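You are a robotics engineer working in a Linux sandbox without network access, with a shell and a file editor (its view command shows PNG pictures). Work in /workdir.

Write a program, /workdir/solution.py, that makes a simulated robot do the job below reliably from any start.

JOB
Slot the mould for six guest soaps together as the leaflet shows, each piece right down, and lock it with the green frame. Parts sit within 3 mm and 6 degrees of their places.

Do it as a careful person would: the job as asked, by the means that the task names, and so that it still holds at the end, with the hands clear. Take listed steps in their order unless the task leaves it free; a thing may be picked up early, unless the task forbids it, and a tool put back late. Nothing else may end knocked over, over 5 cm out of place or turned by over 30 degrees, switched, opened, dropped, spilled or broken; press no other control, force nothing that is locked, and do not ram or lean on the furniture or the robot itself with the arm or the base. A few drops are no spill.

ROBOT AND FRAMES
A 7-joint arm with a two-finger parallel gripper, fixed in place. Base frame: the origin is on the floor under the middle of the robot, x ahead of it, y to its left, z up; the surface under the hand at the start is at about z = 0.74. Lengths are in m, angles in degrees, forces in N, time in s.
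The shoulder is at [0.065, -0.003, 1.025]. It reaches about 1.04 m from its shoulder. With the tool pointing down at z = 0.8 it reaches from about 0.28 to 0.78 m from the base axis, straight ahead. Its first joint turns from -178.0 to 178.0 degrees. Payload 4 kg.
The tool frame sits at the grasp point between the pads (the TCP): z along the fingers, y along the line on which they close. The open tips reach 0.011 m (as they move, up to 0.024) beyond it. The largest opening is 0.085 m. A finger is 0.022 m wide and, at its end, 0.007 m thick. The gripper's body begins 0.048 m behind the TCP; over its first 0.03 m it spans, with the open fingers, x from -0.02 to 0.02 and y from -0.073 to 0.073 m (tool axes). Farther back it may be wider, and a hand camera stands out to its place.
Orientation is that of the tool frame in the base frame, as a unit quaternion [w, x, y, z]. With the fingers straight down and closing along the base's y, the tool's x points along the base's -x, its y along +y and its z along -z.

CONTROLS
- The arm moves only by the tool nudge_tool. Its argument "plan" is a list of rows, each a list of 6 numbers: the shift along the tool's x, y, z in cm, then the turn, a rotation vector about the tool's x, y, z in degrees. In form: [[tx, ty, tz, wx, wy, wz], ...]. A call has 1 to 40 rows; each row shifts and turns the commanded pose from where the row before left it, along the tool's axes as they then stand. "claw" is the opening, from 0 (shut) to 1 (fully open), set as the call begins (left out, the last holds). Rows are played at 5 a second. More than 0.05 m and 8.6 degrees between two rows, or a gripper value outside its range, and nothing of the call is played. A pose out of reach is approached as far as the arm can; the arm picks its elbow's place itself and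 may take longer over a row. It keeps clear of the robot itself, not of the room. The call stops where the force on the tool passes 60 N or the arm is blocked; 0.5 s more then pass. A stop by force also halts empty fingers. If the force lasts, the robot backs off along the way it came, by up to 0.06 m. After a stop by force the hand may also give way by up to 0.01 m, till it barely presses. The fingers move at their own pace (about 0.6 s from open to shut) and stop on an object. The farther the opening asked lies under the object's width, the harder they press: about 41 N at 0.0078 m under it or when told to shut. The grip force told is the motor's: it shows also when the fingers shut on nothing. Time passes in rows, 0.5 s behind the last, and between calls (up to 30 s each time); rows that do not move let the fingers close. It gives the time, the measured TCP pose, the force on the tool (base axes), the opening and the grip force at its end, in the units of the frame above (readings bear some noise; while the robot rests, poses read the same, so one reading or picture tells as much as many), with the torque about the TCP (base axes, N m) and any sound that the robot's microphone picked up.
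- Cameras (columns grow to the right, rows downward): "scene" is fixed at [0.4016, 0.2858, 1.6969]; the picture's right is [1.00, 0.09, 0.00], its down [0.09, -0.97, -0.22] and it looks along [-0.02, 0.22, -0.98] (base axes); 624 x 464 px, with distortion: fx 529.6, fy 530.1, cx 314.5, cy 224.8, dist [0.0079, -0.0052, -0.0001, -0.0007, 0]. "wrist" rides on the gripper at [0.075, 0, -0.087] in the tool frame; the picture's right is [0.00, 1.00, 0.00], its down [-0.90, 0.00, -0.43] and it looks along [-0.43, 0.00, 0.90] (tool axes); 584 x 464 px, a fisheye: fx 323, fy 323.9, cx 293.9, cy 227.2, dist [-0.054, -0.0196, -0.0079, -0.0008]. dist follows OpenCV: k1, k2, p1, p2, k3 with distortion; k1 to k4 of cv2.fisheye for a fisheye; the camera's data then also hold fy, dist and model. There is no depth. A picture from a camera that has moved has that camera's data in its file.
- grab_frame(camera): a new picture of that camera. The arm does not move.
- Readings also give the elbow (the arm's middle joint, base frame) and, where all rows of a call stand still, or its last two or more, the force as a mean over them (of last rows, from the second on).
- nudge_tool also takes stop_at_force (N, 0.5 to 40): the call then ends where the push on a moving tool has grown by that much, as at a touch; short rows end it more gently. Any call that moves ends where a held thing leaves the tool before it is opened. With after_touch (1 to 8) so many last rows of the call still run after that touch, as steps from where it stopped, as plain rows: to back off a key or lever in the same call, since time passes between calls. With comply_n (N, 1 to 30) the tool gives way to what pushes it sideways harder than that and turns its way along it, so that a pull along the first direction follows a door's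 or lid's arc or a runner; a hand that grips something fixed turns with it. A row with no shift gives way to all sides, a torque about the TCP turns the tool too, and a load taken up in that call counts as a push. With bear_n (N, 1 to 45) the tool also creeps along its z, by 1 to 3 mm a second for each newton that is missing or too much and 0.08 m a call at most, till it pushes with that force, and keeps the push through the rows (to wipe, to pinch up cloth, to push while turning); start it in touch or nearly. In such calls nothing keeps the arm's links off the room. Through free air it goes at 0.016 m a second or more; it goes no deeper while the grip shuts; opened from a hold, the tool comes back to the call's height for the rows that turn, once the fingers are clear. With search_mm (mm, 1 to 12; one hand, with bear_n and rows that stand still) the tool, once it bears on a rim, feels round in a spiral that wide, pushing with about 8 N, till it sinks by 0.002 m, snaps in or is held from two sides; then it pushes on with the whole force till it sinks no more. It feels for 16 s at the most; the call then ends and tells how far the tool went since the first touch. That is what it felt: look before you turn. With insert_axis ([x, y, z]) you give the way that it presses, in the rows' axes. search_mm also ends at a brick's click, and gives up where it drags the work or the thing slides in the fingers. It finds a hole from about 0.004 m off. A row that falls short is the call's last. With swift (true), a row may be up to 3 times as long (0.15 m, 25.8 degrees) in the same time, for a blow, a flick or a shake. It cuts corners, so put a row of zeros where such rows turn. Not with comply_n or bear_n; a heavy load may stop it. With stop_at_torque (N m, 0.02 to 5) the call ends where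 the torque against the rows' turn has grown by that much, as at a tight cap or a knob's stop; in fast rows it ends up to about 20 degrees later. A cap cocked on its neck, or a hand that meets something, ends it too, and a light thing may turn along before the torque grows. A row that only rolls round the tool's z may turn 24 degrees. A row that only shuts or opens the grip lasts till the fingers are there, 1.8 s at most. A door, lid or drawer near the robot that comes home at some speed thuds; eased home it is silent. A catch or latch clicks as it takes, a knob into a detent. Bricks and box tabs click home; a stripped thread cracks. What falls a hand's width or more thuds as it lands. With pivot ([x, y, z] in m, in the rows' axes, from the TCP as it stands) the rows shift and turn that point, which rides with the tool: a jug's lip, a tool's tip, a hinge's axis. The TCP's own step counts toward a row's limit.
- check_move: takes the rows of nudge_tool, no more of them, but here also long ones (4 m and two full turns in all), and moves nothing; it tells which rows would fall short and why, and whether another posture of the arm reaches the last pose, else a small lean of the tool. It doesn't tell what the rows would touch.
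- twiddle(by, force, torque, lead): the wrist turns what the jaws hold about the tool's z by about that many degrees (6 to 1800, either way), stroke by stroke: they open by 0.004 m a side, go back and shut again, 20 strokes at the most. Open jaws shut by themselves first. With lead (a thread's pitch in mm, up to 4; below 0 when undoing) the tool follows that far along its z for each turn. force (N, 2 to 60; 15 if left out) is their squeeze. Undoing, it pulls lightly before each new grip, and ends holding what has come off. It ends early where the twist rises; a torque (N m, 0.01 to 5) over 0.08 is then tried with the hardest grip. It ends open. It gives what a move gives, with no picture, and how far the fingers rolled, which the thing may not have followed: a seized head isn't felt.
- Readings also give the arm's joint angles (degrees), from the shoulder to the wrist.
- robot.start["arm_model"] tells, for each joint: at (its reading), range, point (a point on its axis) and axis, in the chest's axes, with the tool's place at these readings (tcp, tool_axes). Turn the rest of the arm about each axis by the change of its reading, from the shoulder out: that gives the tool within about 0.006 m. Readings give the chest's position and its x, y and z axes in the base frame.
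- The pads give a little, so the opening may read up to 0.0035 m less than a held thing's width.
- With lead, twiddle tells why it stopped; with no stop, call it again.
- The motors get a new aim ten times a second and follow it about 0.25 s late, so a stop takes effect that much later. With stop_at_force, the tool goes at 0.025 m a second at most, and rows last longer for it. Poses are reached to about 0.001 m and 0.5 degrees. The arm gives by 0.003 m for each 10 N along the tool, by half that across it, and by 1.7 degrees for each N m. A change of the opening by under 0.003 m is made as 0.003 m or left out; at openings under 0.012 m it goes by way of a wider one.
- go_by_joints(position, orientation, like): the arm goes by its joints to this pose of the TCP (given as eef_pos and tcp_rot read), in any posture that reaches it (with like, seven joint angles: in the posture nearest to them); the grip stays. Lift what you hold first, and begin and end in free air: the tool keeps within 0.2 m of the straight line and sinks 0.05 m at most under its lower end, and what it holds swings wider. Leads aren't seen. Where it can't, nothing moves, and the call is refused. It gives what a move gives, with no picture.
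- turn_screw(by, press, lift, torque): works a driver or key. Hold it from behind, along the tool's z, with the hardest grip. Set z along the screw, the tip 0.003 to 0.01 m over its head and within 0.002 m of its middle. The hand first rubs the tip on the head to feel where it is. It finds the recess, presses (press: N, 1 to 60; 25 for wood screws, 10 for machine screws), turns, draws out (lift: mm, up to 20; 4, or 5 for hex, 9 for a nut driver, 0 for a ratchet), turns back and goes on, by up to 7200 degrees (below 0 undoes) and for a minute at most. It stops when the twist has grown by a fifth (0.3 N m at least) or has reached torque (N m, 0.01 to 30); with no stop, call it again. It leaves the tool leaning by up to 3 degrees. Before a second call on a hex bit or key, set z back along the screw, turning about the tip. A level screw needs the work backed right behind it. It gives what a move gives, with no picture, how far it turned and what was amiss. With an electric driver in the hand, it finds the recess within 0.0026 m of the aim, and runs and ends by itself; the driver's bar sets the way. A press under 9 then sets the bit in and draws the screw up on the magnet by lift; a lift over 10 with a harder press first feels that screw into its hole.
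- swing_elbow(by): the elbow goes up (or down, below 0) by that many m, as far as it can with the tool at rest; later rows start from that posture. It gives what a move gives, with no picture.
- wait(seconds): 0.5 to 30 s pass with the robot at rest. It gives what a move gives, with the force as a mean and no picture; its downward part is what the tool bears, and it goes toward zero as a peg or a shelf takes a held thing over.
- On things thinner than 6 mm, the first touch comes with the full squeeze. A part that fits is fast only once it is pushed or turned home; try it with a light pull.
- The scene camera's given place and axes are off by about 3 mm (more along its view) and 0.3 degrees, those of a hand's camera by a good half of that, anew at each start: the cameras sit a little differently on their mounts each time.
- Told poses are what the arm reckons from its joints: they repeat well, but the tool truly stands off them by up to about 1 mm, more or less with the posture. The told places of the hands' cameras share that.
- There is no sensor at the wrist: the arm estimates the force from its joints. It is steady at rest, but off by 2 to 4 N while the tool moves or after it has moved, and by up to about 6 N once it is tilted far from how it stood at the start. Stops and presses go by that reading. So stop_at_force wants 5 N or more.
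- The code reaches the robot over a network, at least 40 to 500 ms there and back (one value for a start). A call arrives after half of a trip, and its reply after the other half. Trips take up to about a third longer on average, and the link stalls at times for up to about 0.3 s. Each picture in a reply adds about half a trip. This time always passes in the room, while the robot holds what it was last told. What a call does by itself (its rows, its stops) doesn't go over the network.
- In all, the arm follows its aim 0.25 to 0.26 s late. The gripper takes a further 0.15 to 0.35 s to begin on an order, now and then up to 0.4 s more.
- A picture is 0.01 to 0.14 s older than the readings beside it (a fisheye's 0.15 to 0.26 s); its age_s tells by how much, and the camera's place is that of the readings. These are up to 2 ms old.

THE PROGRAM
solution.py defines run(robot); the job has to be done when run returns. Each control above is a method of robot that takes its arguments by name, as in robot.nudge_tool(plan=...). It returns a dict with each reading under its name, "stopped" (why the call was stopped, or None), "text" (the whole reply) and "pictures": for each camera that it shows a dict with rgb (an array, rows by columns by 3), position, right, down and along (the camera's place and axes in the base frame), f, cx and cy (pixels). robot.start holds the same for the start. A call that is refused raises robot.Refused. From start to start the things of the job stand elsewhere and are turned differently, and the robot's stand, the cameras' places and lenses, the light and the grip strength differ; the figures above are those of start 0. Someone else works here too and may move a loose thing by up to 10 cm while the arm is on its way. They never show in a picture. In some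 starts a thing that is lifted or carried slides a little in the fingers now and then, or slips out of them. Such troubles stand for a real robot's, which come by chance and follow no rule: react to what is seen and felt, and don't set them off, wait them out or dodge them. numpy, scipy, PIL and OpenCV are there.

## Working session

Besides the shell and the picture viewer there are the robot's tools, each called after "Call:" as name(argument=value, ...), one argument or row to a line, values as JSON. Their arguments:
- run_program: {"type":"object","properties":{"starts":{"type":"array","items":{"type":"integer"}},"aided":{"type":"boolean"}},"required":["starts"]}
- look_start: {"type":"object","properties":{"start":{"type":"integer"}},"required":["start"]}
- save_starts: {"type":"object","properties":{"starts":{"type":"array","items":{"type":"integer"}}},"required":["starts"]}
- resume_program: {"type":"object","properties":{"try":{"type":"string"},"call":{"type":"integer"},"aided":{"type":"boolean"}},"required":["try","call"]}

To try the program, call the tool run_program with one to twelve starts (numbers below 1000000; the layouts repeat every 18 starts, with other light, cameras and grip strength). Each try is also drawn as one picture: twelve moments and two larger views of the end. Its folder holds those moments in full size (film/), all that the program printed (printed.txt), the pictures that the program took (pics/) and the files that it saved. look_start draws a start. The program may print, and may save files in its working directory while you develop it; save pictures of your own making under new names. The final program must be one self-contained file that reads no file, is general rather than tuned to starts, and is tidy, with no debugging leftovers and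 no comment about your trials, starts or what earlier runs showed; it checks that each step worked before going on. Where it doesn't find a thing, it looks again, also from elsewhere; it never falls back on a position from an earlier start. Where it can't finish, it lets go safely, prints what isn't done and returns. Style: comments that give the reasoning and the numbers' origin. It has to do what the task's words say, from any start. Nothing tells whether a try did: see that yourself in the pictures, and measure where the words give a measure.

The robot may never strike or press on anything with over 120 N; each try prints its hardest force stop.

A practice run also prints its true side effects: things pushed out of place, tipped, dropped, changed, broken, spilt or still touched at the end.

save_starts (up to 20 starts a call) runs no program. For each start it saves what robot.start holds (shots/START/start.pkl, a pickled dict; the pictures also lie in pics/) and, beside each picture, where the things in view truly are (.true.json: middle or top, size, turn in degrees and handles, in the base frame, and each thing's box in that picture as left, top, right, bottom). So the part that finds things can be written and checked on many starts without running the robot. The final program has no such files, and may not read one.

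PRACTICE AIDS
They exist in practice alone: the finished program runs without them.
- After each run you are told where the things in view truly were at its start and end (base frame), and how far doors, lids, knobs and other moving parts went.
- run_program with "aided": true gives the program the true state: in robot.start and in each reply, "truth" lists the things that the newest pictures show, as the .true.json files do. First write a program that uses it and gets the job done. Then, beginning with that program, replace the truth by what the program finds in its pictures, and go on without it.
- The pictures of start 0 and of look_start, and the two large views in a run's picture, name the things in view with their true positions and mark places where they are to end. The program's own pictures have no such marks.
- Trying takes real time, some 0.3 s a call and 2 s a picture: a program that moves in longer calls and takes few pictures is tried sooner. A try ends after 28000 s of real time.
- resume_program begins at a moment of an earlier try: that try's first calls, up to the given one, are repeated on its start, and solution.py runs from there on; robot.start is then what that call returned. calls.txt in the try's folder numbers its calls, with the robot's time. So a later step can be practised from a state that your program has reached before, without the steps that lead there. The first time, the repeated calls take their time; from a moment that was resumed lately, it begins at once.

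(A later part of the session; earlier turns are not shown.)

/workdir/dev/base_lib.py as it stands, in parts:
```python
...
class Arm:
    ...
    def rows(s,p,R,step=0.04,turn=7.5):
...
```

View /workdir/pics/m0.png

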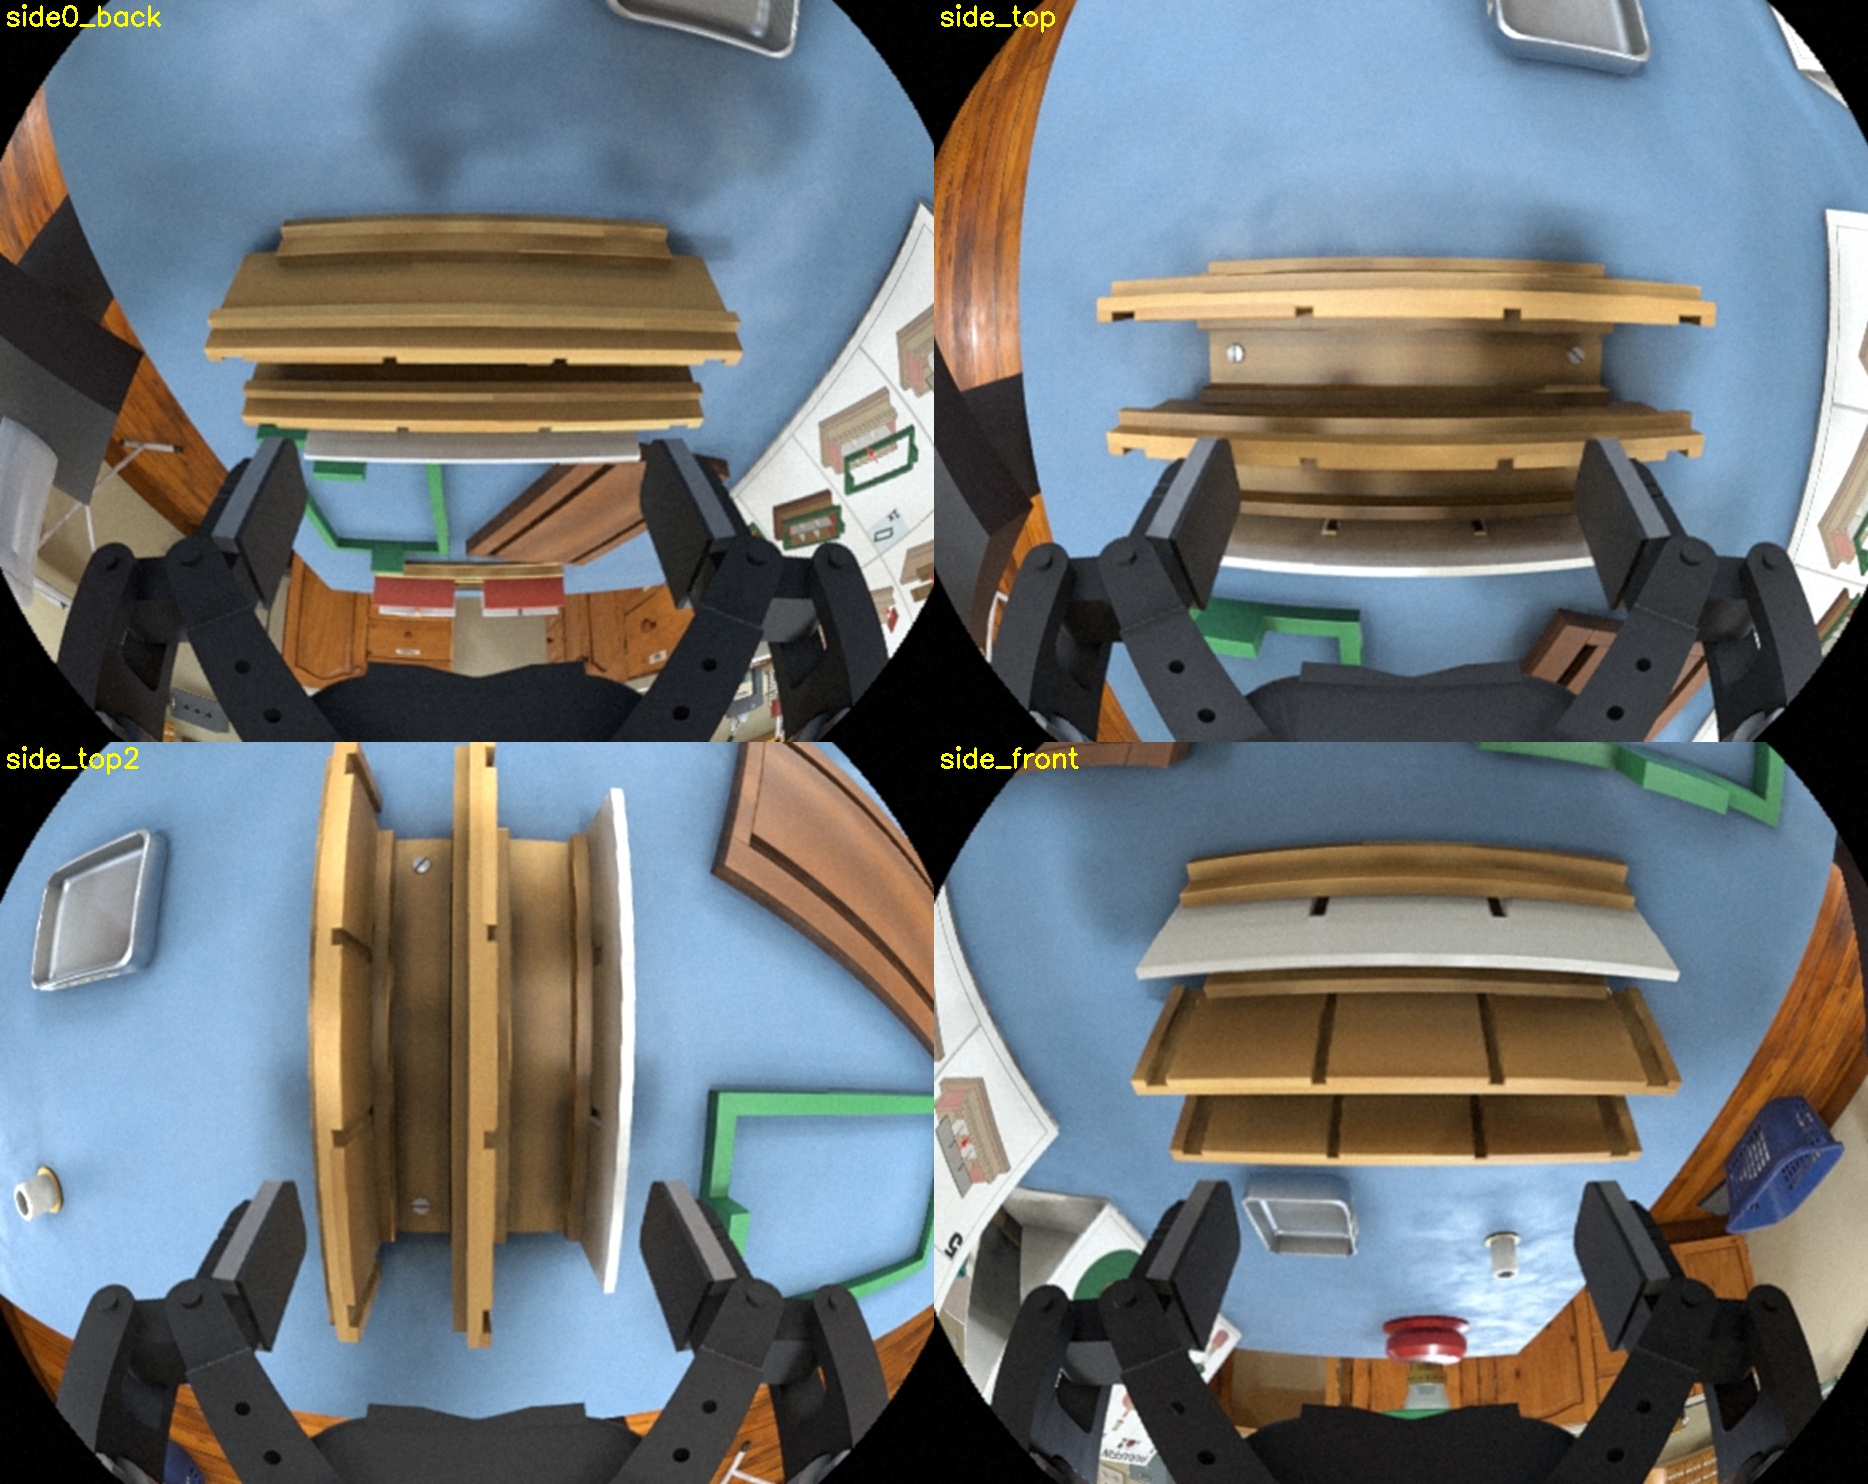

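View /workdir/pics/m1.png

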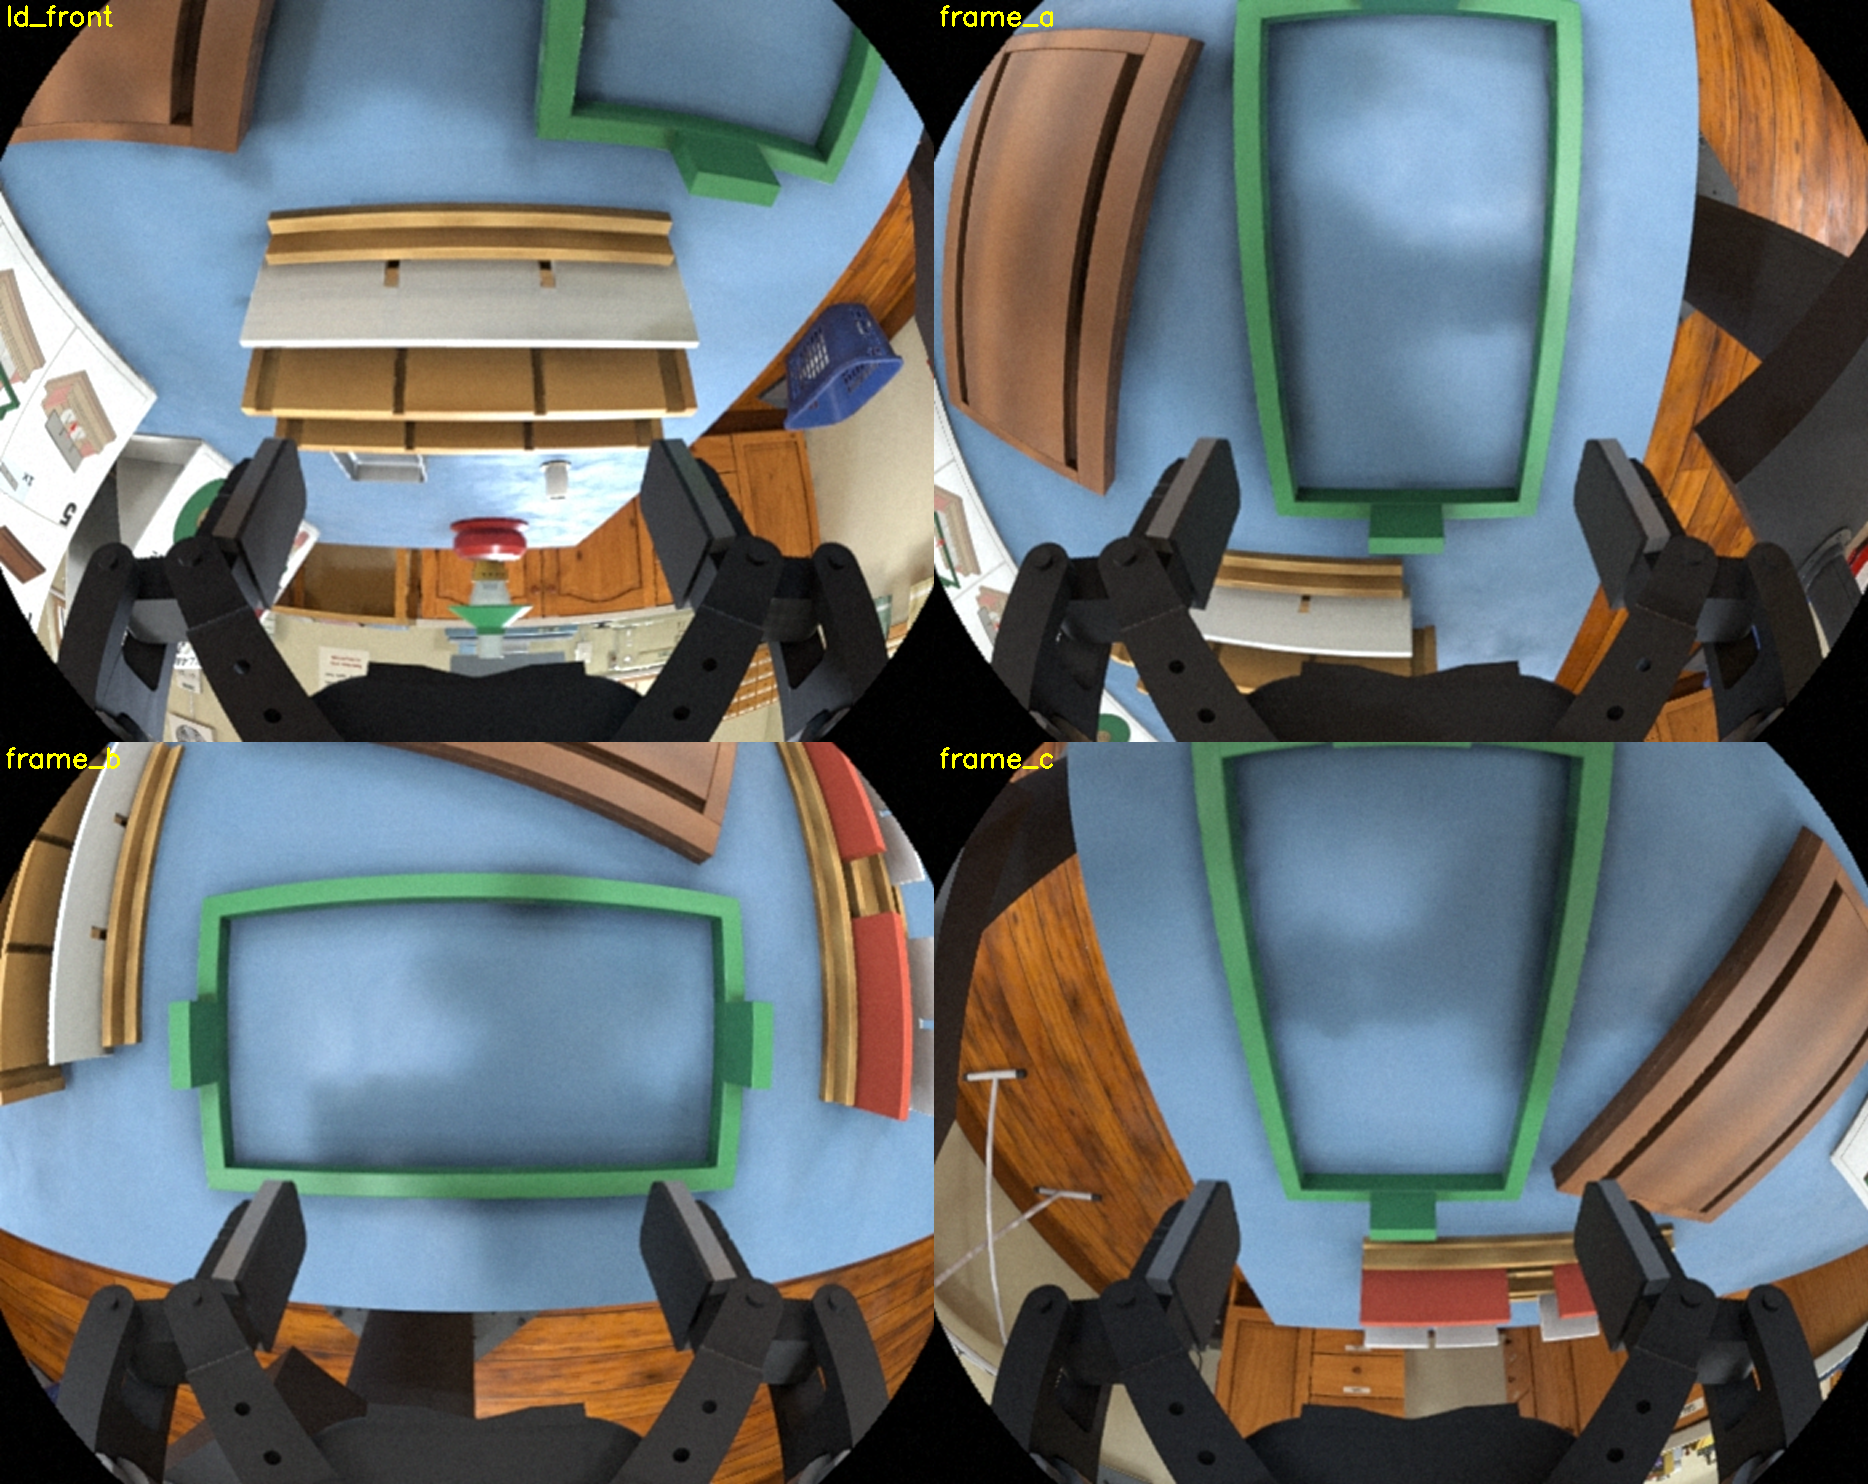

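View /workdir/pics/m2.png

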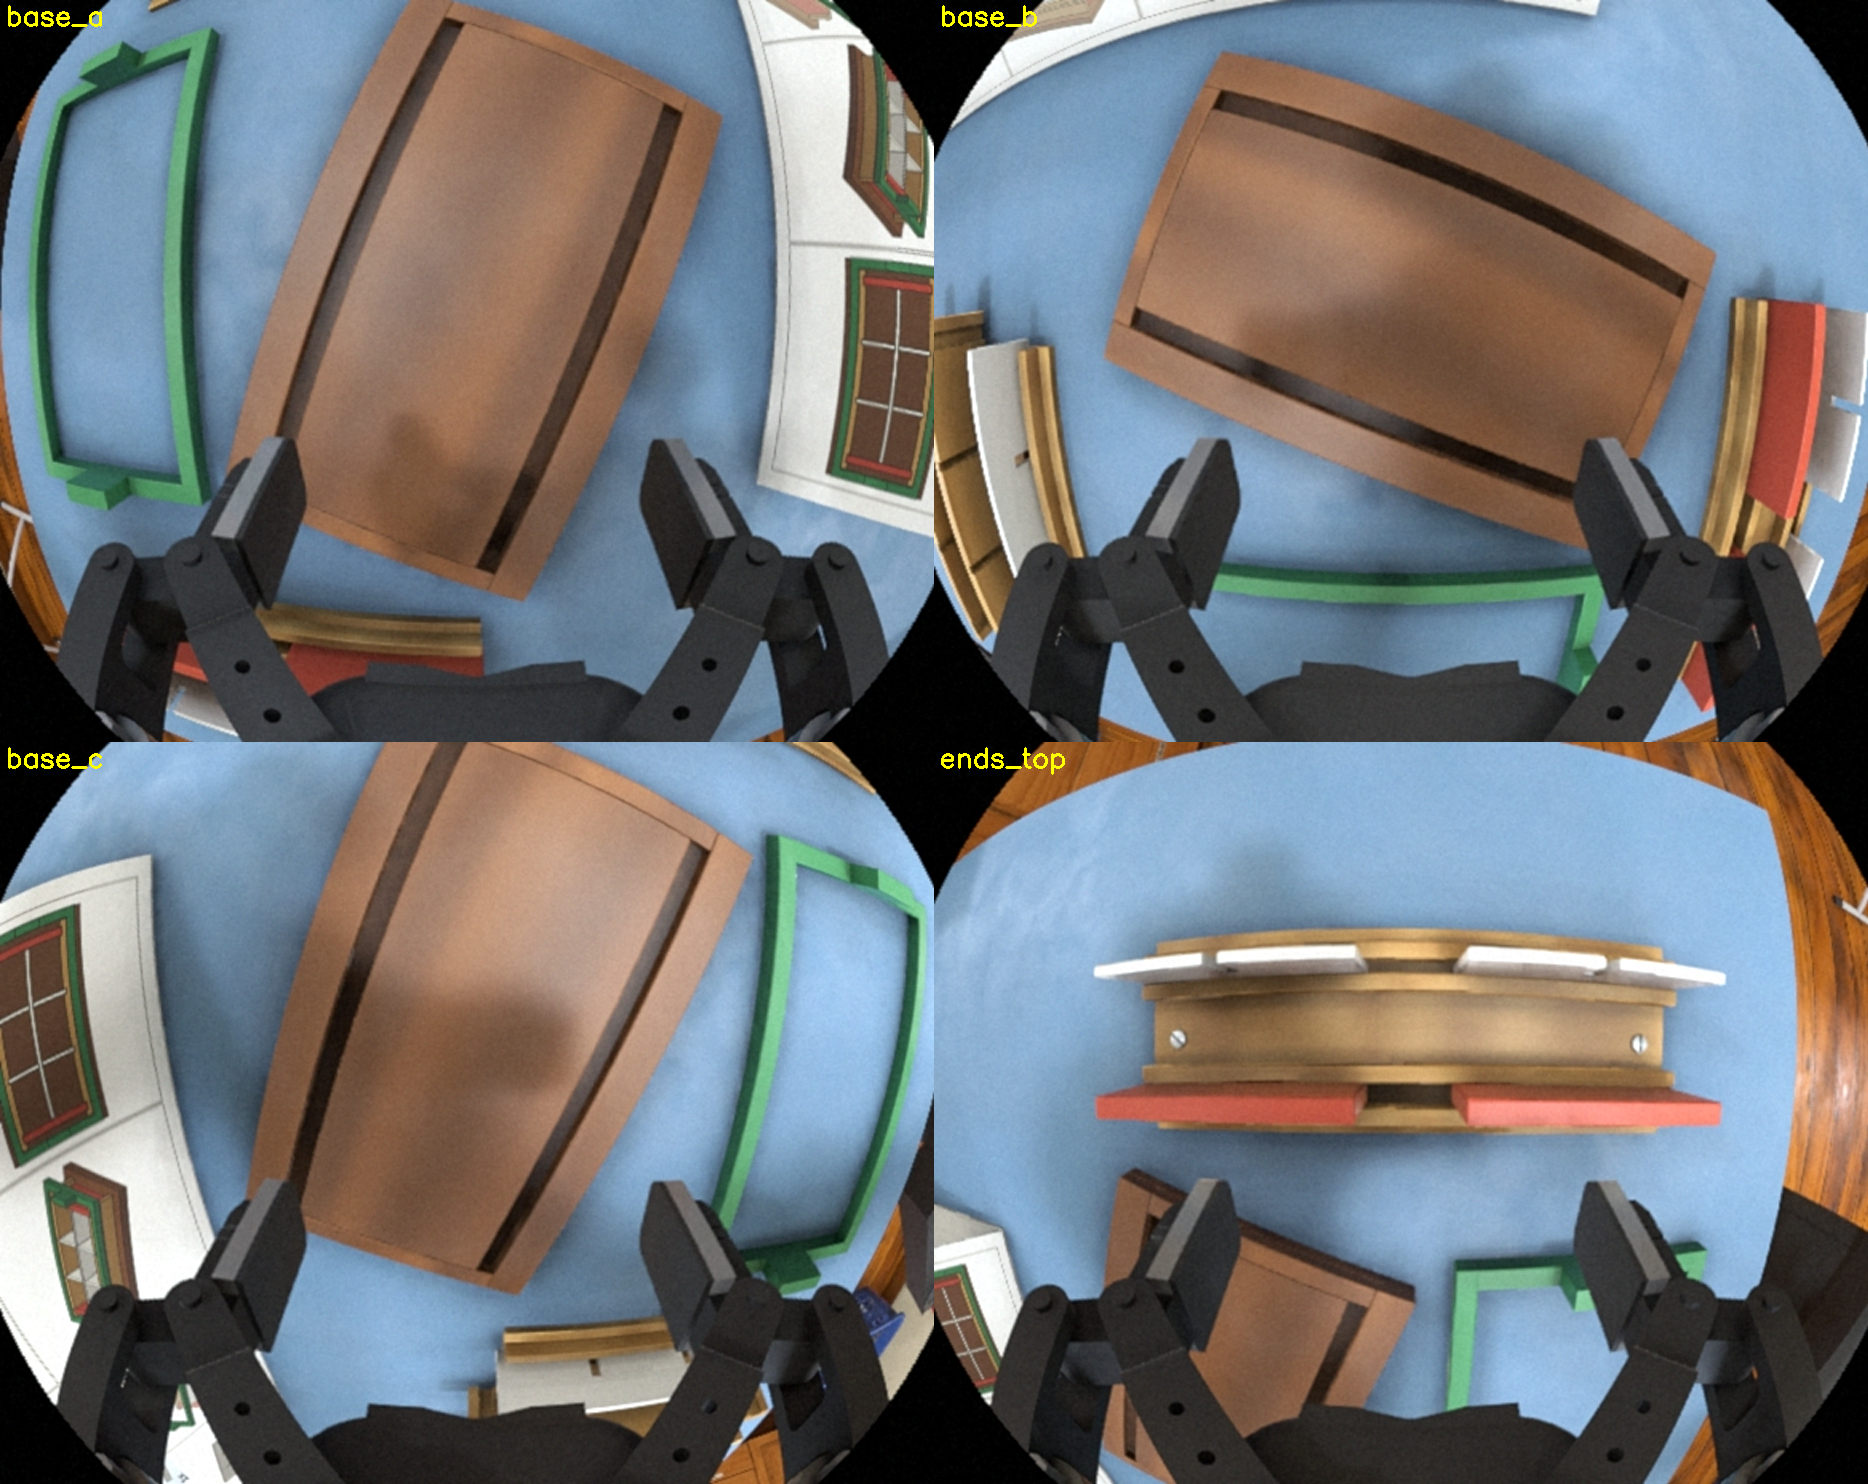

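View /workdir/pics/m3.png

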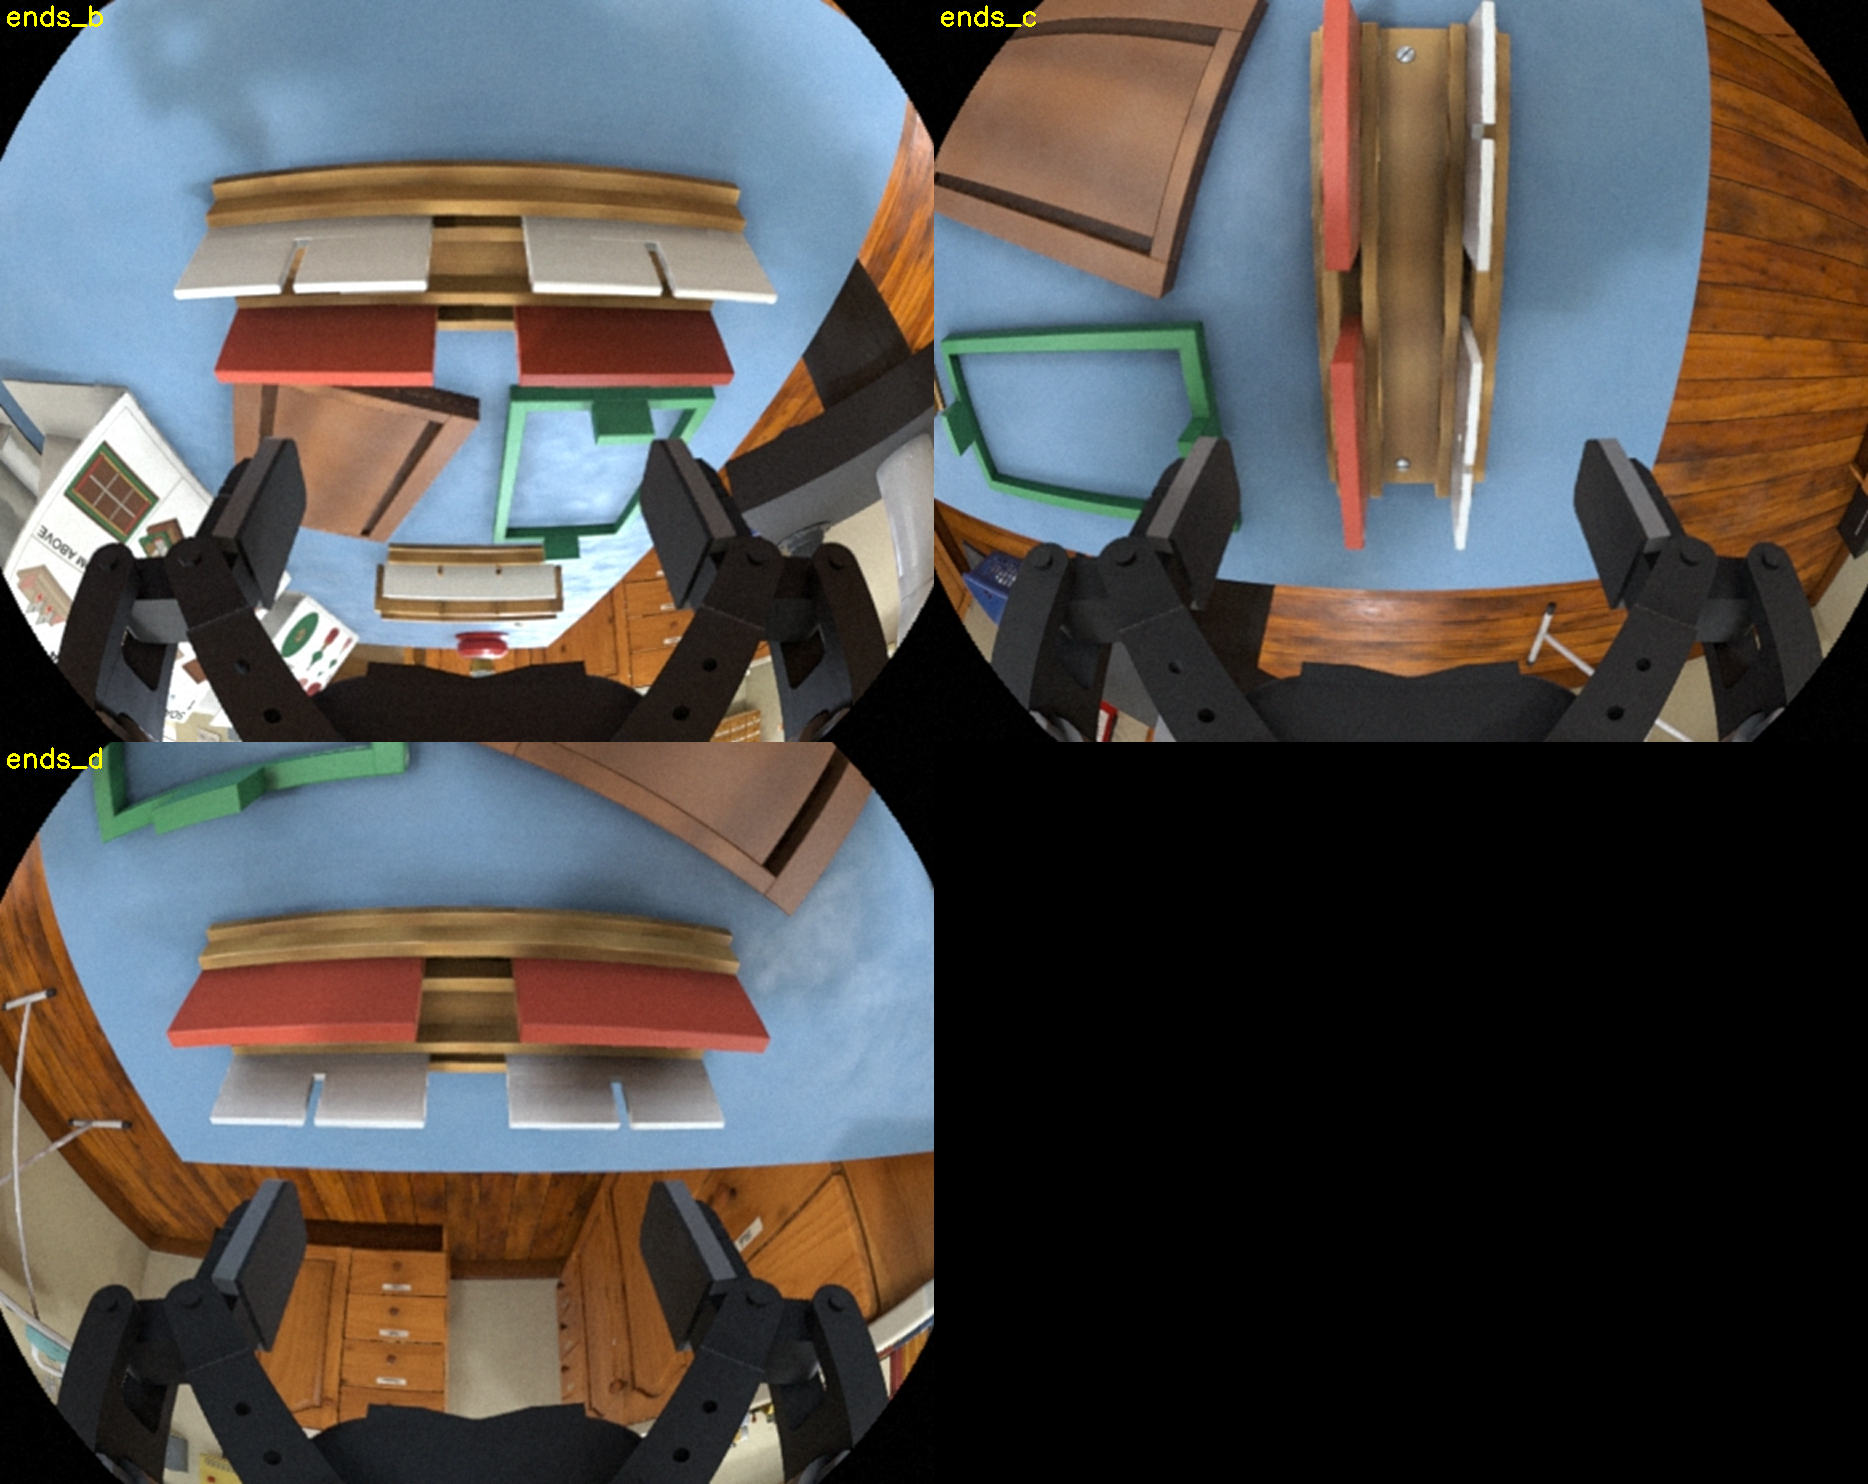

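```bash
cd /workdir; cat > dev/geo.py <<'EOF'
"""dev only: bundle adjustment of part dimensions"""
import numpy as np, cv2, pickle
from scipy.spatial.transform import Rotation as Rot
def Rz(d): return Rot.from_euler('z',d,degrees=True).as_matrix()
def box(x0,x1,y0,y1,z0,z1): return [[min(x0,x1),min(y0,y1),min(z0,z1)],[max(x0,x1),max(y0,y1),max(z0,z1)]]
D=dict(bL=110,bW=68,bH=16,gL=101,g0=41.3,g1=50.7,gz=8,
 sL=100,sH=55,s0=-4,s1=4,sg=1,sl=-9,lz0=38,lz1=43,a0=25.5,a1=31.2,e0=84.5,e1=94,
 eL=45,eT=4,eH=47,dL=45,dT=2,dH=47,ds=2.8,dz=23,lL=84.5,lT=2,lH=47,l0=25.5,l1=31.2,lz=24,
 fL=111,fW=61,fl=101,fw=51,fH=12,tW=18,tH=34,
 AL=80,AW0=-57,AW1=59,AH=6,Ar=20,Ay0=-44,Ay1=0,Ay2=46,As=5,Ad=3,At=5,
 BL=105,BW0=-35,BW1=35,By0=-23,By1=23,Bs=5,Bd=3)
def model(k,D):
    d=type('o',(),D)
    if k=='base':
        b=[box(-d.bL,d.bL,-d.bW,d.bW,0,d.gz),box(-d.gL,d.gL,-d.g0,d.g0,d.gz,d.bH)]
        for s in (1,-1): b+=[box(-d.bL,d.bL,s*d.g1,s*d.bW,d.gz,d.bH),box(s*d.gL,s*d.bL,-d.g1,d.g1,d.gz,d.bH)]
    if k=='side':
        b=[box(-d.sL,d.sL,d.s0,d.sg,0,d.sH),box(-d.sL,d.sL,d.sl,d.s0,d.lz0,d.lz1),box(-d.a0,d.a0,d.sg,d.s1,0,d.sH)]
        for s in (1,-1): b+=[box(s*d.a1,s*d.e0,d.sg,d.s1,0,d.sH),box(s*d.e1,s*d.sL,d.sg,d.s1,0,d.sH)]
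    if k=='end': b=[box(-d.eL,d.eL,-d.eT,d.eT,0,d.eH)]
    if k=='short': b=[box(-d.dL,d.dL,-d.dT,d.dT,0,d.dz)]+[box(s*d.ds,s*d.dL,-d.dT,d.dT,d.dz,d.dH) for s in (1,-1)]
    if k=='long': b=[box(-d.lL,d.lL,-d.lT,d.lT,d.lz,d.lH),box(-d.l0,d.l0,-d.lT,d.lT,0,d.lz)]+[box(s*d.l1,s*d.lL,-d.lT,d.lT,0,d.lz) for s in (1,-1)]
    if k=='frame':
        b=[]
        for s in (1,-1): b+=[box(-d.fL,d.fL,s*d.fw,s*d.fW,0,d.fH),box(s*d.fl,s*d.fL,-d.fw,d.fw,0,d.fH),box(s*d.fl,s*d.fL,-d.tW,d.tW,d.fH,d.tH)]
    if k=='rackA':
        b=[box(-d.AL,d.AL,d.AW0,d.AW1,0,d.AH)]
        for y,g in ((d.Ay0,d.As),(d.Ay1,d.As),(d.Ay2,d.Ad)):
            for s in (1,-1): b+=[box(-d.AL,d.AL,y+s*g,y+s*(g+d.At),d.AH,d.Ar)]
    if k=='rackB':
        b=[box(-d.BL,d.BL,d.BW0,d.BW1,0,d.AH)]
        for y,g in ((d.By0,d.Bs),(d.By1,d.Bd)):
            for s in (1,-1): b+=[box(-d.BL,d.BL,y+s*g,y+s*(g+d.At),d.AH,d.Ar)]
    return np.array(b,float)/1000
def inside(P,B): return ((P[:,None]>B[None,:,0])&(P[:,None]<B[None,:,1])).all(2).any(1)
def samples(B,sp=0.003):
    I=[];F=[];A=[];C=[]
    for i,(lo,hi) in enumerate(B):
        for a in range(3):
            b,c=(a+1)%3,(a+2)%3; L=hi[a]-lo[a]; n=max(2,int(L/sp))
            m=min(0.0012/L,0.4); t=np.linspace(m,1-m,n)
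            for u in (0,1):
                for v in (0,1):
                    f=np.zeros((n,3));f[:,a]=t;f[:,b]=u;f[:,c]=v
                    P=lo+f*(hi-lo); cnt=0
                    for su in (1,-1):
                        for sv in (1,-1):
                            e=np.zeros(3);e[b]=su*5e-5;e[c]=sv*5e-5;cnt=cnt+inside(P+e,B)
                    k=(cnt==1)|(cnt==3)
                    I+=[i]*k.sum();F.append(f[k]);A+=[a]*k.sum();C+=list(cnt[k])
    return np.array(I),np.vstack(F),np.eye(3)[A],np.array(C)
def pts(B,S): return B[S[0],0]+S[1]*(B[S[0],1]-B[S[0],0])
def proj(K,X):
    r=np.hypot(X[:,0],X[:,1])+1e-12; th=np.arctan2(r,X[:,2]);k=K['dist'];t2=th*th
    td=th*(1+t2*(k[0]+t2*(k[1]+t2*(k[2]+t2*k[3]))))
    return np.c_[K['f']*td*X[:,0]/r+K['cx'],K['fy']*td*X[:,1]/r+K['cy']]
def blocked(o,P,B):
    d=P-o; d=np.where(np.abs(d)<1e-9,1e-9,d)
    t0=(B[None,:,0]+2e-5-o)/d[:,None];t1=(B[None,:,1]-2e-5-o)/d[:,None]
    a=np.minimum(t0,t1).max(2);b=np.maximum(t0,t1).min(2)
    return ((a<b)&(a<1)&(b>0)).any(1)
def measure(img,uv,n,rad):
    s=np.arange(-rad-2,rad+2.01,0.25);t=np.c_[-n[:,1],n[:,0]]
    pr=0
    for w in (-1.5,-.5,.5,1.5):
        q=uv[:,None]+s[None,:,None]*n[:,None]+w*t[:,None]
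        pr=pr+cv2.remap(img,q[...,0].astype('f4'),q[...,1].astype('f4'),cv2.INTER_CUBIC)/4
    g=np.linalg.norm(pr[:,6:]-pr[:,:-6],axis=2)/1.5;s=s[3:-3]
    pk=(g[:,1:-1]>=g[:,:-2])&(g[:,1:-1]>g[:,2:])&(np.abs(s[1:-1])<=rad)
    sc=np.where(pk,g[:,1:-1]*np.exp(-0.5*(s[1:-1]/rad)**2),0);j=sc.argmax(1)+1;i=np.arange(len(j))
    j=np.clip(j,2,len(s)-3)
    a,b,c=g[i,j-2],g[i,j],g[i,j+2]
    off=s[j]+0.5*np.clip(0.5*(a-c)/np.minimum(a-2*b+c,-1e-6),-1,1)
    return off,np.where(sc.max(1)>0,b,0)
EOF
cat > dev/ba.py <<'EOF'
import sys; sys.path.insert(0,'dev')
from geo import *
from scipy.spatial import cKDTree
import copy
L=pickle.load(open('runs/004_start9/log.pkl','rb'))
u=np.array([1,1,0])/2**.5; v=np.array([-1,1,0])/2**.5
def O(k,x,y,z,yaw,sig): return dict(k=k,p=np.array([x,y,z]),R=Rz(yaw),sig=np.array(sig,float))
fl=[5e-3,5e-3,1e-4,1e-4,1e-4,.03]; pl=[5e-3,5e-3,2e-4,.01,1e-4,.02]
objs=[O('base',.519,.385,.74,-66,fl),O('frame',.377,.272,.74,-45,fl),
 O('side',.253+.00177,.510-.00177,.746,-135,pl),O('side',.2845+.00177,.479-.00177,.746,-135,pl),O('long',.317,.446,.746,-135,pl),
 O('end',.52,.157,.746,-135,pl),O('end',.607,.243,.746,-135,pl),O('short',.553,.124,.746,-135,pl),O('short',.639,.211,.746,-135,pl),
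 O('rackA',.2845+.00177,.479-.00177,.74,-135,fl),O('rackB',.5797,.1837,.74,-135,fl)]
D['Ay2']=43.5
for o in objs: o['S']=samples(model(o['k'],D)); o['x']=np.zeros(6)
V=[]
mn=np.min([d['pic']['rgb'].max(2) for d in L],0); mx=np.percentile([d['pic']['rgb'].astype(float).max(2) for d in L],70,axis=0)
mask=np.zeros((464,584),np.uint8)
for poly in ([(165,268),(190,268),(198,320),(178,385),(205,420),(228,405),(372,405),(390,420),(412,385),(393,320),(403,268),(428,268),(480,332),(545,332),(570,464),(20,464),(45,332),(112,332)],):
    cv2.fillPoly(mask,[np.array(poly)],1)
yy,xx=np.mgrid[:464,:584]; mask[np.hypot(xx-294,yy-227)>295]=1; mask[:4]=1;mask[:,:4]=1;mask[:,-4:]=1
for d in L:
    P=d['pic']; R=np.c_[P['right'],P['down'],P['along']]; U,_,Vt=np.linalg.svd(R)
    im=P['rgb'].astype('f4'); 
    if len(sys.argv)>1: im=255*(im/255)**float(sys.argv[1])
    V.append(dict(K=P,R=U@Vt,p=np.array(P['position']),img=cv2.GaussianBlur(im,(0,0),0.6),x=np.zeros(6),name=d['name']))
mount=np.zeros(6); keys=list(D); D0=dict(D); intr=np.zeros(2)
rv=lambda w:Rot.from_rotvec(w).as_matrix()
def cam(w):
    x=mount+w['x']; return w['R']@rv(x[3:]),w['p']+w['R']@x[:3]
def pose(o): return o['R']@rv(o['x'][3:]),o['p']+o['R']@o['x'][:3]
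no,nv,nd=len(objs),len(V),len(keys); N=6+6*no+6*nv+nd+1
fsc=0
for it,rad in enumerate([6,6,5,4,4,3,3,2.5,2,2,2,1.5,1.5,1.5,1.5]):
    H=np.zeros((N,N));b=np.zeros(N);res=[]
    Bs=[model(o['k'],D) for o in objs]
    dP=[]
    for o,B in zip(objs,Bs):
        P0=pts(B,o['S']); dd={}
        for j,k in enumerate(keys):
            D2=dict(D);D2[k]+=1e-3; q=(pts(model(o['k'],D2),o['S'])-P0)/1e-3
            if np.abs(q).max()>0: dd[j]=q
        dP.append(dd)
    for iv,w in enumerate(V):
        Rc,pc=cam(w); K=dict(w['K']);K['f']*=1+fsc;K['fy']*=1+fsc; rows=[]
        for io,o in enumerate(objs):
            R,p=pose(o); P=pts(Bs[io],o['S']); W=P@R.T+p; X=(W-pc)@Rc; uv=proj(K,X)
            ok=(X[:,2]>0.02)&(uv[:,0]>0)&(uv[:,0]<583)&(uv[:,1]>0)&(uv[:,1]<463)&(np.linalg.norm(X,axis=1)<0.3)
            i=np.where(ok)[0]; i=i[mask[uv[i,1].astype(int),uv[i,0].astype(int)]==0]
            for o2,B2 in zip(objs,Bs):
                if len(i)==0: break
                R2,p2=pose(o2); i=i[~blocked((pc-p2)@R2,(W[i]-p2)@R2,B2)]
            if len(i)==0: continue
            J=np.stack([(proj(K,X[i]+e*1e-6)-uv[i])/1e-6 for e in np.eye(3)],2)
            t=np.einsum('nij,nj->ni',J,o['S'][2][i]@R.T@Rc); tl=np.linalg.norm(t,axis=1); t/=tl[:,None]; n=np.c_[-t[:,1],t[:,0]]
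            rows.append((io,i,P[i],X[i],uv[i],n,np.einsum('ni,nij->nj',n,J),R,tl))
        alluv=np.vstack([r[4] for r in rows]); tree=cKDTree(alluv)
        vis=cv2.resize(w['K']['rgb'][:,:,::-1],None,fx=3,fy=3,interpolation=cv2.INTER_CUBIC)
        for io,i,P,X,uv,n,g,R,tl in rows:
            dd,jj=tree.query(uv,k=10,distance_upper_bound=5); jj=np.minimum(jj,len(alluv)-1)
            dn=np.abs(np.einsum('nkj,nj->nk',alluv[jj]-uv[:,None],n)); crowd=((dd<5)&(dn>0.5)&(dn<3)).any(1)
            off,st=measure(w['img'],uv,n,rad)
            wt=np.clip((st-3)/12,0,1)**2/(1+(off/(rad*0.3))**2)*(~crowd)*(tl>500)*np.where(objs[io]['S'][3][i]==3,0.2,1)*np.where(P[:,2]<1e-4,0.2,1)
            Jm=np.zeros((len(i),N)); gc=np.c_[-g,-np.cross(X,g)]; go=g@Rc.T@R
            Jm[:,:6]=gc; Jm[:,6+6*no+6*iv:12+6*no+6*iv]=gc; Jm[:,6+6*io:12+6*io]=np.c_[go,np.cross(P,go)]
            for j,q in dP[io].items(): Jm[:,6+6*no+6*nv+j]=(go*q[i]).sum(1)
            Jm[:,-1]=((uv-[K['cx'],K['cy']])*n).sum(1)
            H+=Jm.T@(Jm*wt[:,None])/0.5**2;b+=Jm.T@(wt*off)/0.5**2; res+=list(off[wt>0.1])
            for a,o_,n_,w_ in zip(uv,off,n,wt): cv2.circle(vis,tuple(np.round((a*3+1)*8).astype(int)),10,(0,255,0) if w_>.3 and abs(o_)<.5 else (0,0,255) if w_>.05 else (255,0,0),-1,cv2.LINE_AA,3)
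        if rad==1.5: cv2.imwrite(f'pics/ba_{w["name"]}.png',vis)
    sig=np.r_[[2e-3]*3,[.004]*3,np.concatenate([o['sig'] for o in objs]),np.tile([4e-4]*3+[.001]*3,nv),[(2 if it>1 else .02)]*nd,1e-6]
    x=np.r_[mount,np.concatenate([o['x'] for o in objs]),np.concatenate([w['x'] for w in V]),[D[k]-D0[k] for k in keys],fsc]
    for k in ('s0','Ay1'): sig[6+6*no+6*nv+keys.index(k)]=1e-3
    Hi=np.linalg.inv(H+np.diag(sig**-2.)); x=x+Hi@(b-x/sig**2)
    mount=x[:6]; fsc=x[-1]
    for i,o in enumerate(objs): o['x']=x[6+6*i:12+6*i]
    for i,w in enumerate(V): w['x']=x[6+6*no+6*i:12+6*no+6*i]
    for j,k in enumerate(keys): D[k]=D0[k]+x[6+6*no+6*nv+j]
print(len(res),np.std(res),np.median(np.abs(res)))
f=lambda x:np.round(np.r_[x[:3]*1e3,np.degrees(x[3:])],2)
np.set_printoptions(suppress=True,linewidth=150)
print('mount',f(mount),fsc)
print({k:round(float(D[k]),2) for k in keys})
for o in objs: print(o['k'],f(o['x']),np.round(pose(o)[1],4))
for w in V: print(w['name'],f(w['x']))
EOF
time python3 dev/ba.py
```

```text
12256 0.2816352382957207 0.15200591087341309
mount [-0.64 -0.28  0.52 -0.1   0.02 -0.1 ] -4.0381435885893573e-10
{'bL': 109.83, 'bW': 67.92, 'bH': 15.53, 'gL': 100.64, 'g0': 41.93, 'g1': 50.94, 'gz': 8.04, 'sL': 99.52, 'sH': 54.3, 's0': -4.0, 's1': 3.82, 'sg': 0.91, 'sl': -9.05, 'lz0': 38.75, 'lz1': 44.26, 'a0': 26.57, 'a1': 31.5, 'e0': 84.39, 'e1': 93.4, 'eL': 44.7, 'eT': 3.85, 'eH': 46.58, 'dL': 44.59, 'dT': 2.06, 'dH': 46.54, 'ds': 2.74, 'dz': 23.0, 'lL': 84.15, 'lT': 2.09, 'lH': 46.59, 'l0': 26.25, 'l1': 31.56, 'lz': 24.0, 'fL': 110.64, 'fW': 60.77, 'fl': 101.02, 'fw': 51.45, 'fH': 11.26, 'tW': 15.86, 'tH': 33.61, 'AL': 80.04, 'AW0': -57.09, 'AW1': 62.7, 'AH': 5.25, 'Ar': 17.07, 'Ay0': -43.67, 'Ay1': -0.0, 'Ay2': 43.76, 'As': 1.14, 'Ad': -0.81, 'At': 6.26, 'BL':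 105.16, 'BW0': -37.29, 'BW1': 33.53, 'By0': -21.27, 'By1': 24.94, 'Bs': 4.71, 'Bd': 2.62}
base [ 0.81  1.37 -0.07  0.    0.   -0.44] [0.5206 0.3848 0.7399]
frame [ 1.85  0.7   0.02  0.   -0.    0.18] [0.3788 0.2712 0.74  ]
side [-1.48  1.73 -0.02  0.11 -0.   -0.06] [0.257 0.508 0.746]
side [-1.01  1.42  0.03 -0.02  0.   -0.05] [0.288  0.4769 0.746 ]
long [-1.37  1.28 -0.   -0.36  0.   -0.03] [0.3189 0.4461 0.746 ]
end [-0.78  1.86  0.04  0.67  0.   -0.07] [0.5219 0.1562 0.746 ]
end [-0.39  0.77 -0.03 -0.07 -0.   -0.32] [0.6078 0.2427 0.746 ]
short [-0.41  1.18 -0.02  0.35  0.   -0.08] [0.5541 0.1235 0.746 ]
short [-0.37  1.79  0.01 -0.08 -0.   -0.  ] [0.6405 0.21   0.746 ]
rackA [-1.06 -1.52 -0.13  0.   -0.   -0.05] [0.2859 0.4791 0.7399]
rackB [-0.59 -0.48  0.23  0.    0.   -0.08] [0.5798 0.1845 0.7402]
side0_back [-0.23 -0.38  0.49 -0.02  0.   -0.06]
side_top [ 0.22 -0.    0.3   0.05 -0.03  0.02]
side_top2 [ 0.12  0.02  0.01 -0.03 -0.08  0.01]
side_front [-0.06 -0.32  0.1  -0.08  0.03  0.06]
ld_front [-0.12  0.36 -0.17 -0.08  0.02 -0.03]
frame_a [ 0.02  0.41  0.13 -0.08  0.01  0.  ]
frame_b [-0.06  0.14  0.27  0.03 -0.02 -0.01]
frame_c [-0.02 -0.24 -0.16  0.06  0.06 -0.08]
base_a [0.04 0.33 0.29 0.17 0.04 0.1 ]
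base_b [-0.22  0.14  0.21  0.06 -0.1   0.06]
base_c [-0.25  0.21  0.08 -0.01  0.04 -0.01]
ends_top [ 0.2  -0.34 -0.13 -0.07  0.05  0.04]
ends_b [ 0.14  0.1  -0.97 -0.03  0.01  0.03]
ends_c [-0.09  0.07 -0.1   0.   -0.02 -0.09]
ends_d [ 0.28 -0.5  -0.35  0.01 -0.01 -0.05]
real	0m53.130s
user	1m21.689s
sys	0m1.227s
```

```bash
cd /workdir; python3 dev/ba.py 2.2 | head -14;  python3 -c "
import cv2,numpy as np
a=cv2.imread('pics/ba_side_top.png')[380:980,250:1550]
b=cv2.imread('pics/ba_ends_top.png')[300:800,250:1550]
c=cv2.imread('pics/ba_side0_back.png')[380:900,250:1550]
cv2.imwrite('pics/a.png',np.vstack([a,b,c]))"
```

```text
11377 0.2701036673720237 0.14678293466567993
mount [-0.67 -0.02  0.26 -0.09  0.03 -0.11] 3.958787139481457e-10
{'bL': 109.8, 'bW': 67.79, 'bH': 16.16, 'gL': 100.79, 'g0': 41.7, 'g1': 51.09, 'gz': 7.96, 'sL': 99.77, 'sH': 54.77, 's0': -4.0, 's1': 3.6, 'sg': 0.62, 'sl': -9.14, 'lz0': 39.4, 'lz1': 44.81, 'a0': 26.35, 'a1': 31.74, 'e0': 84.29, 'e1': 93.55, 'eL': 44.86, 'eT': 3.74, 'eH': 47.01, 'dL': 44.61, 'dT': 1.91, 'dH': 46.96, 'ds': 2.67, 'dz': 23.0, 'lL': 84.12, 'lT': 2.0, 'lH': 47.0, 'l0': 25.97, 'l1': 31.66, 'lz': 24.62, 'fL': 110.61, 'fW': 60.64, 'fl': 101.08, 'fw': 51.51, 'fH': 11.93, 'tW': 16.01, 'tH': 34.15, 'AL': 79.86, 'AW0': -57.15, 'AW1': 62.4, 'AH': 5.78, 'Ar': 17.71, 'Ay0': -43.81, 'Ay1': -0.0, 'Ay2': 43.72, 'As': 1.54, 'Ad': -0.12, 'At': 5.88, 'BL': 105.02, 'BW0': -37.54, 'BW1': 34.78, 'By0': -21.64, 'By1': 24.37, 'Bs': 4.96, 'Bd': 2.99}
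base [ 0.8   1.27 -0.06  0.    0.   -0.42] [0.5205 0.3848 0.7399]
frame [ 1.87  0.69  0.01  0.   -0.    0.18] [0.3788 0.2712 0.74  ]
side [-1.45  1.99 -0.03  0.24 -0.   -0.05] [0.2572 0.5078 0.746 ]
side [-0.99  1.61  0.06  0.02  0.   -0.05] [0.2881 0.4768 0.7461]
long [-1.34  1.26  0.01 -0.42  0.   -0.02] [0.3188 0.4461 0.746 ]
end [-0.66  2.09  0.02  0.91  0.   -0.06] [0.5219 0.156  0.746 ]
end [-0.38  1.05 -0.02  0.21  0.   -0.21] [0.608  0.2425 0.746 ]
short [-0.61  0.93 -0.01  0.17  0.   -0.07] [0.5541 0.1238 0.746 ]
short [-0.29  1.65 -0.01 -0.12 -0.    0.04] [0.6404 0.21   0.746 ]
rackA [-1.02 -1.31 -0.14  0.   -0.   -0.03] [0.2861 0.4789 0.7399]
rackB [-0.53 -0.15  0.17  0.    0.   -0.08] [0.58   0.1842 0.7402]
```

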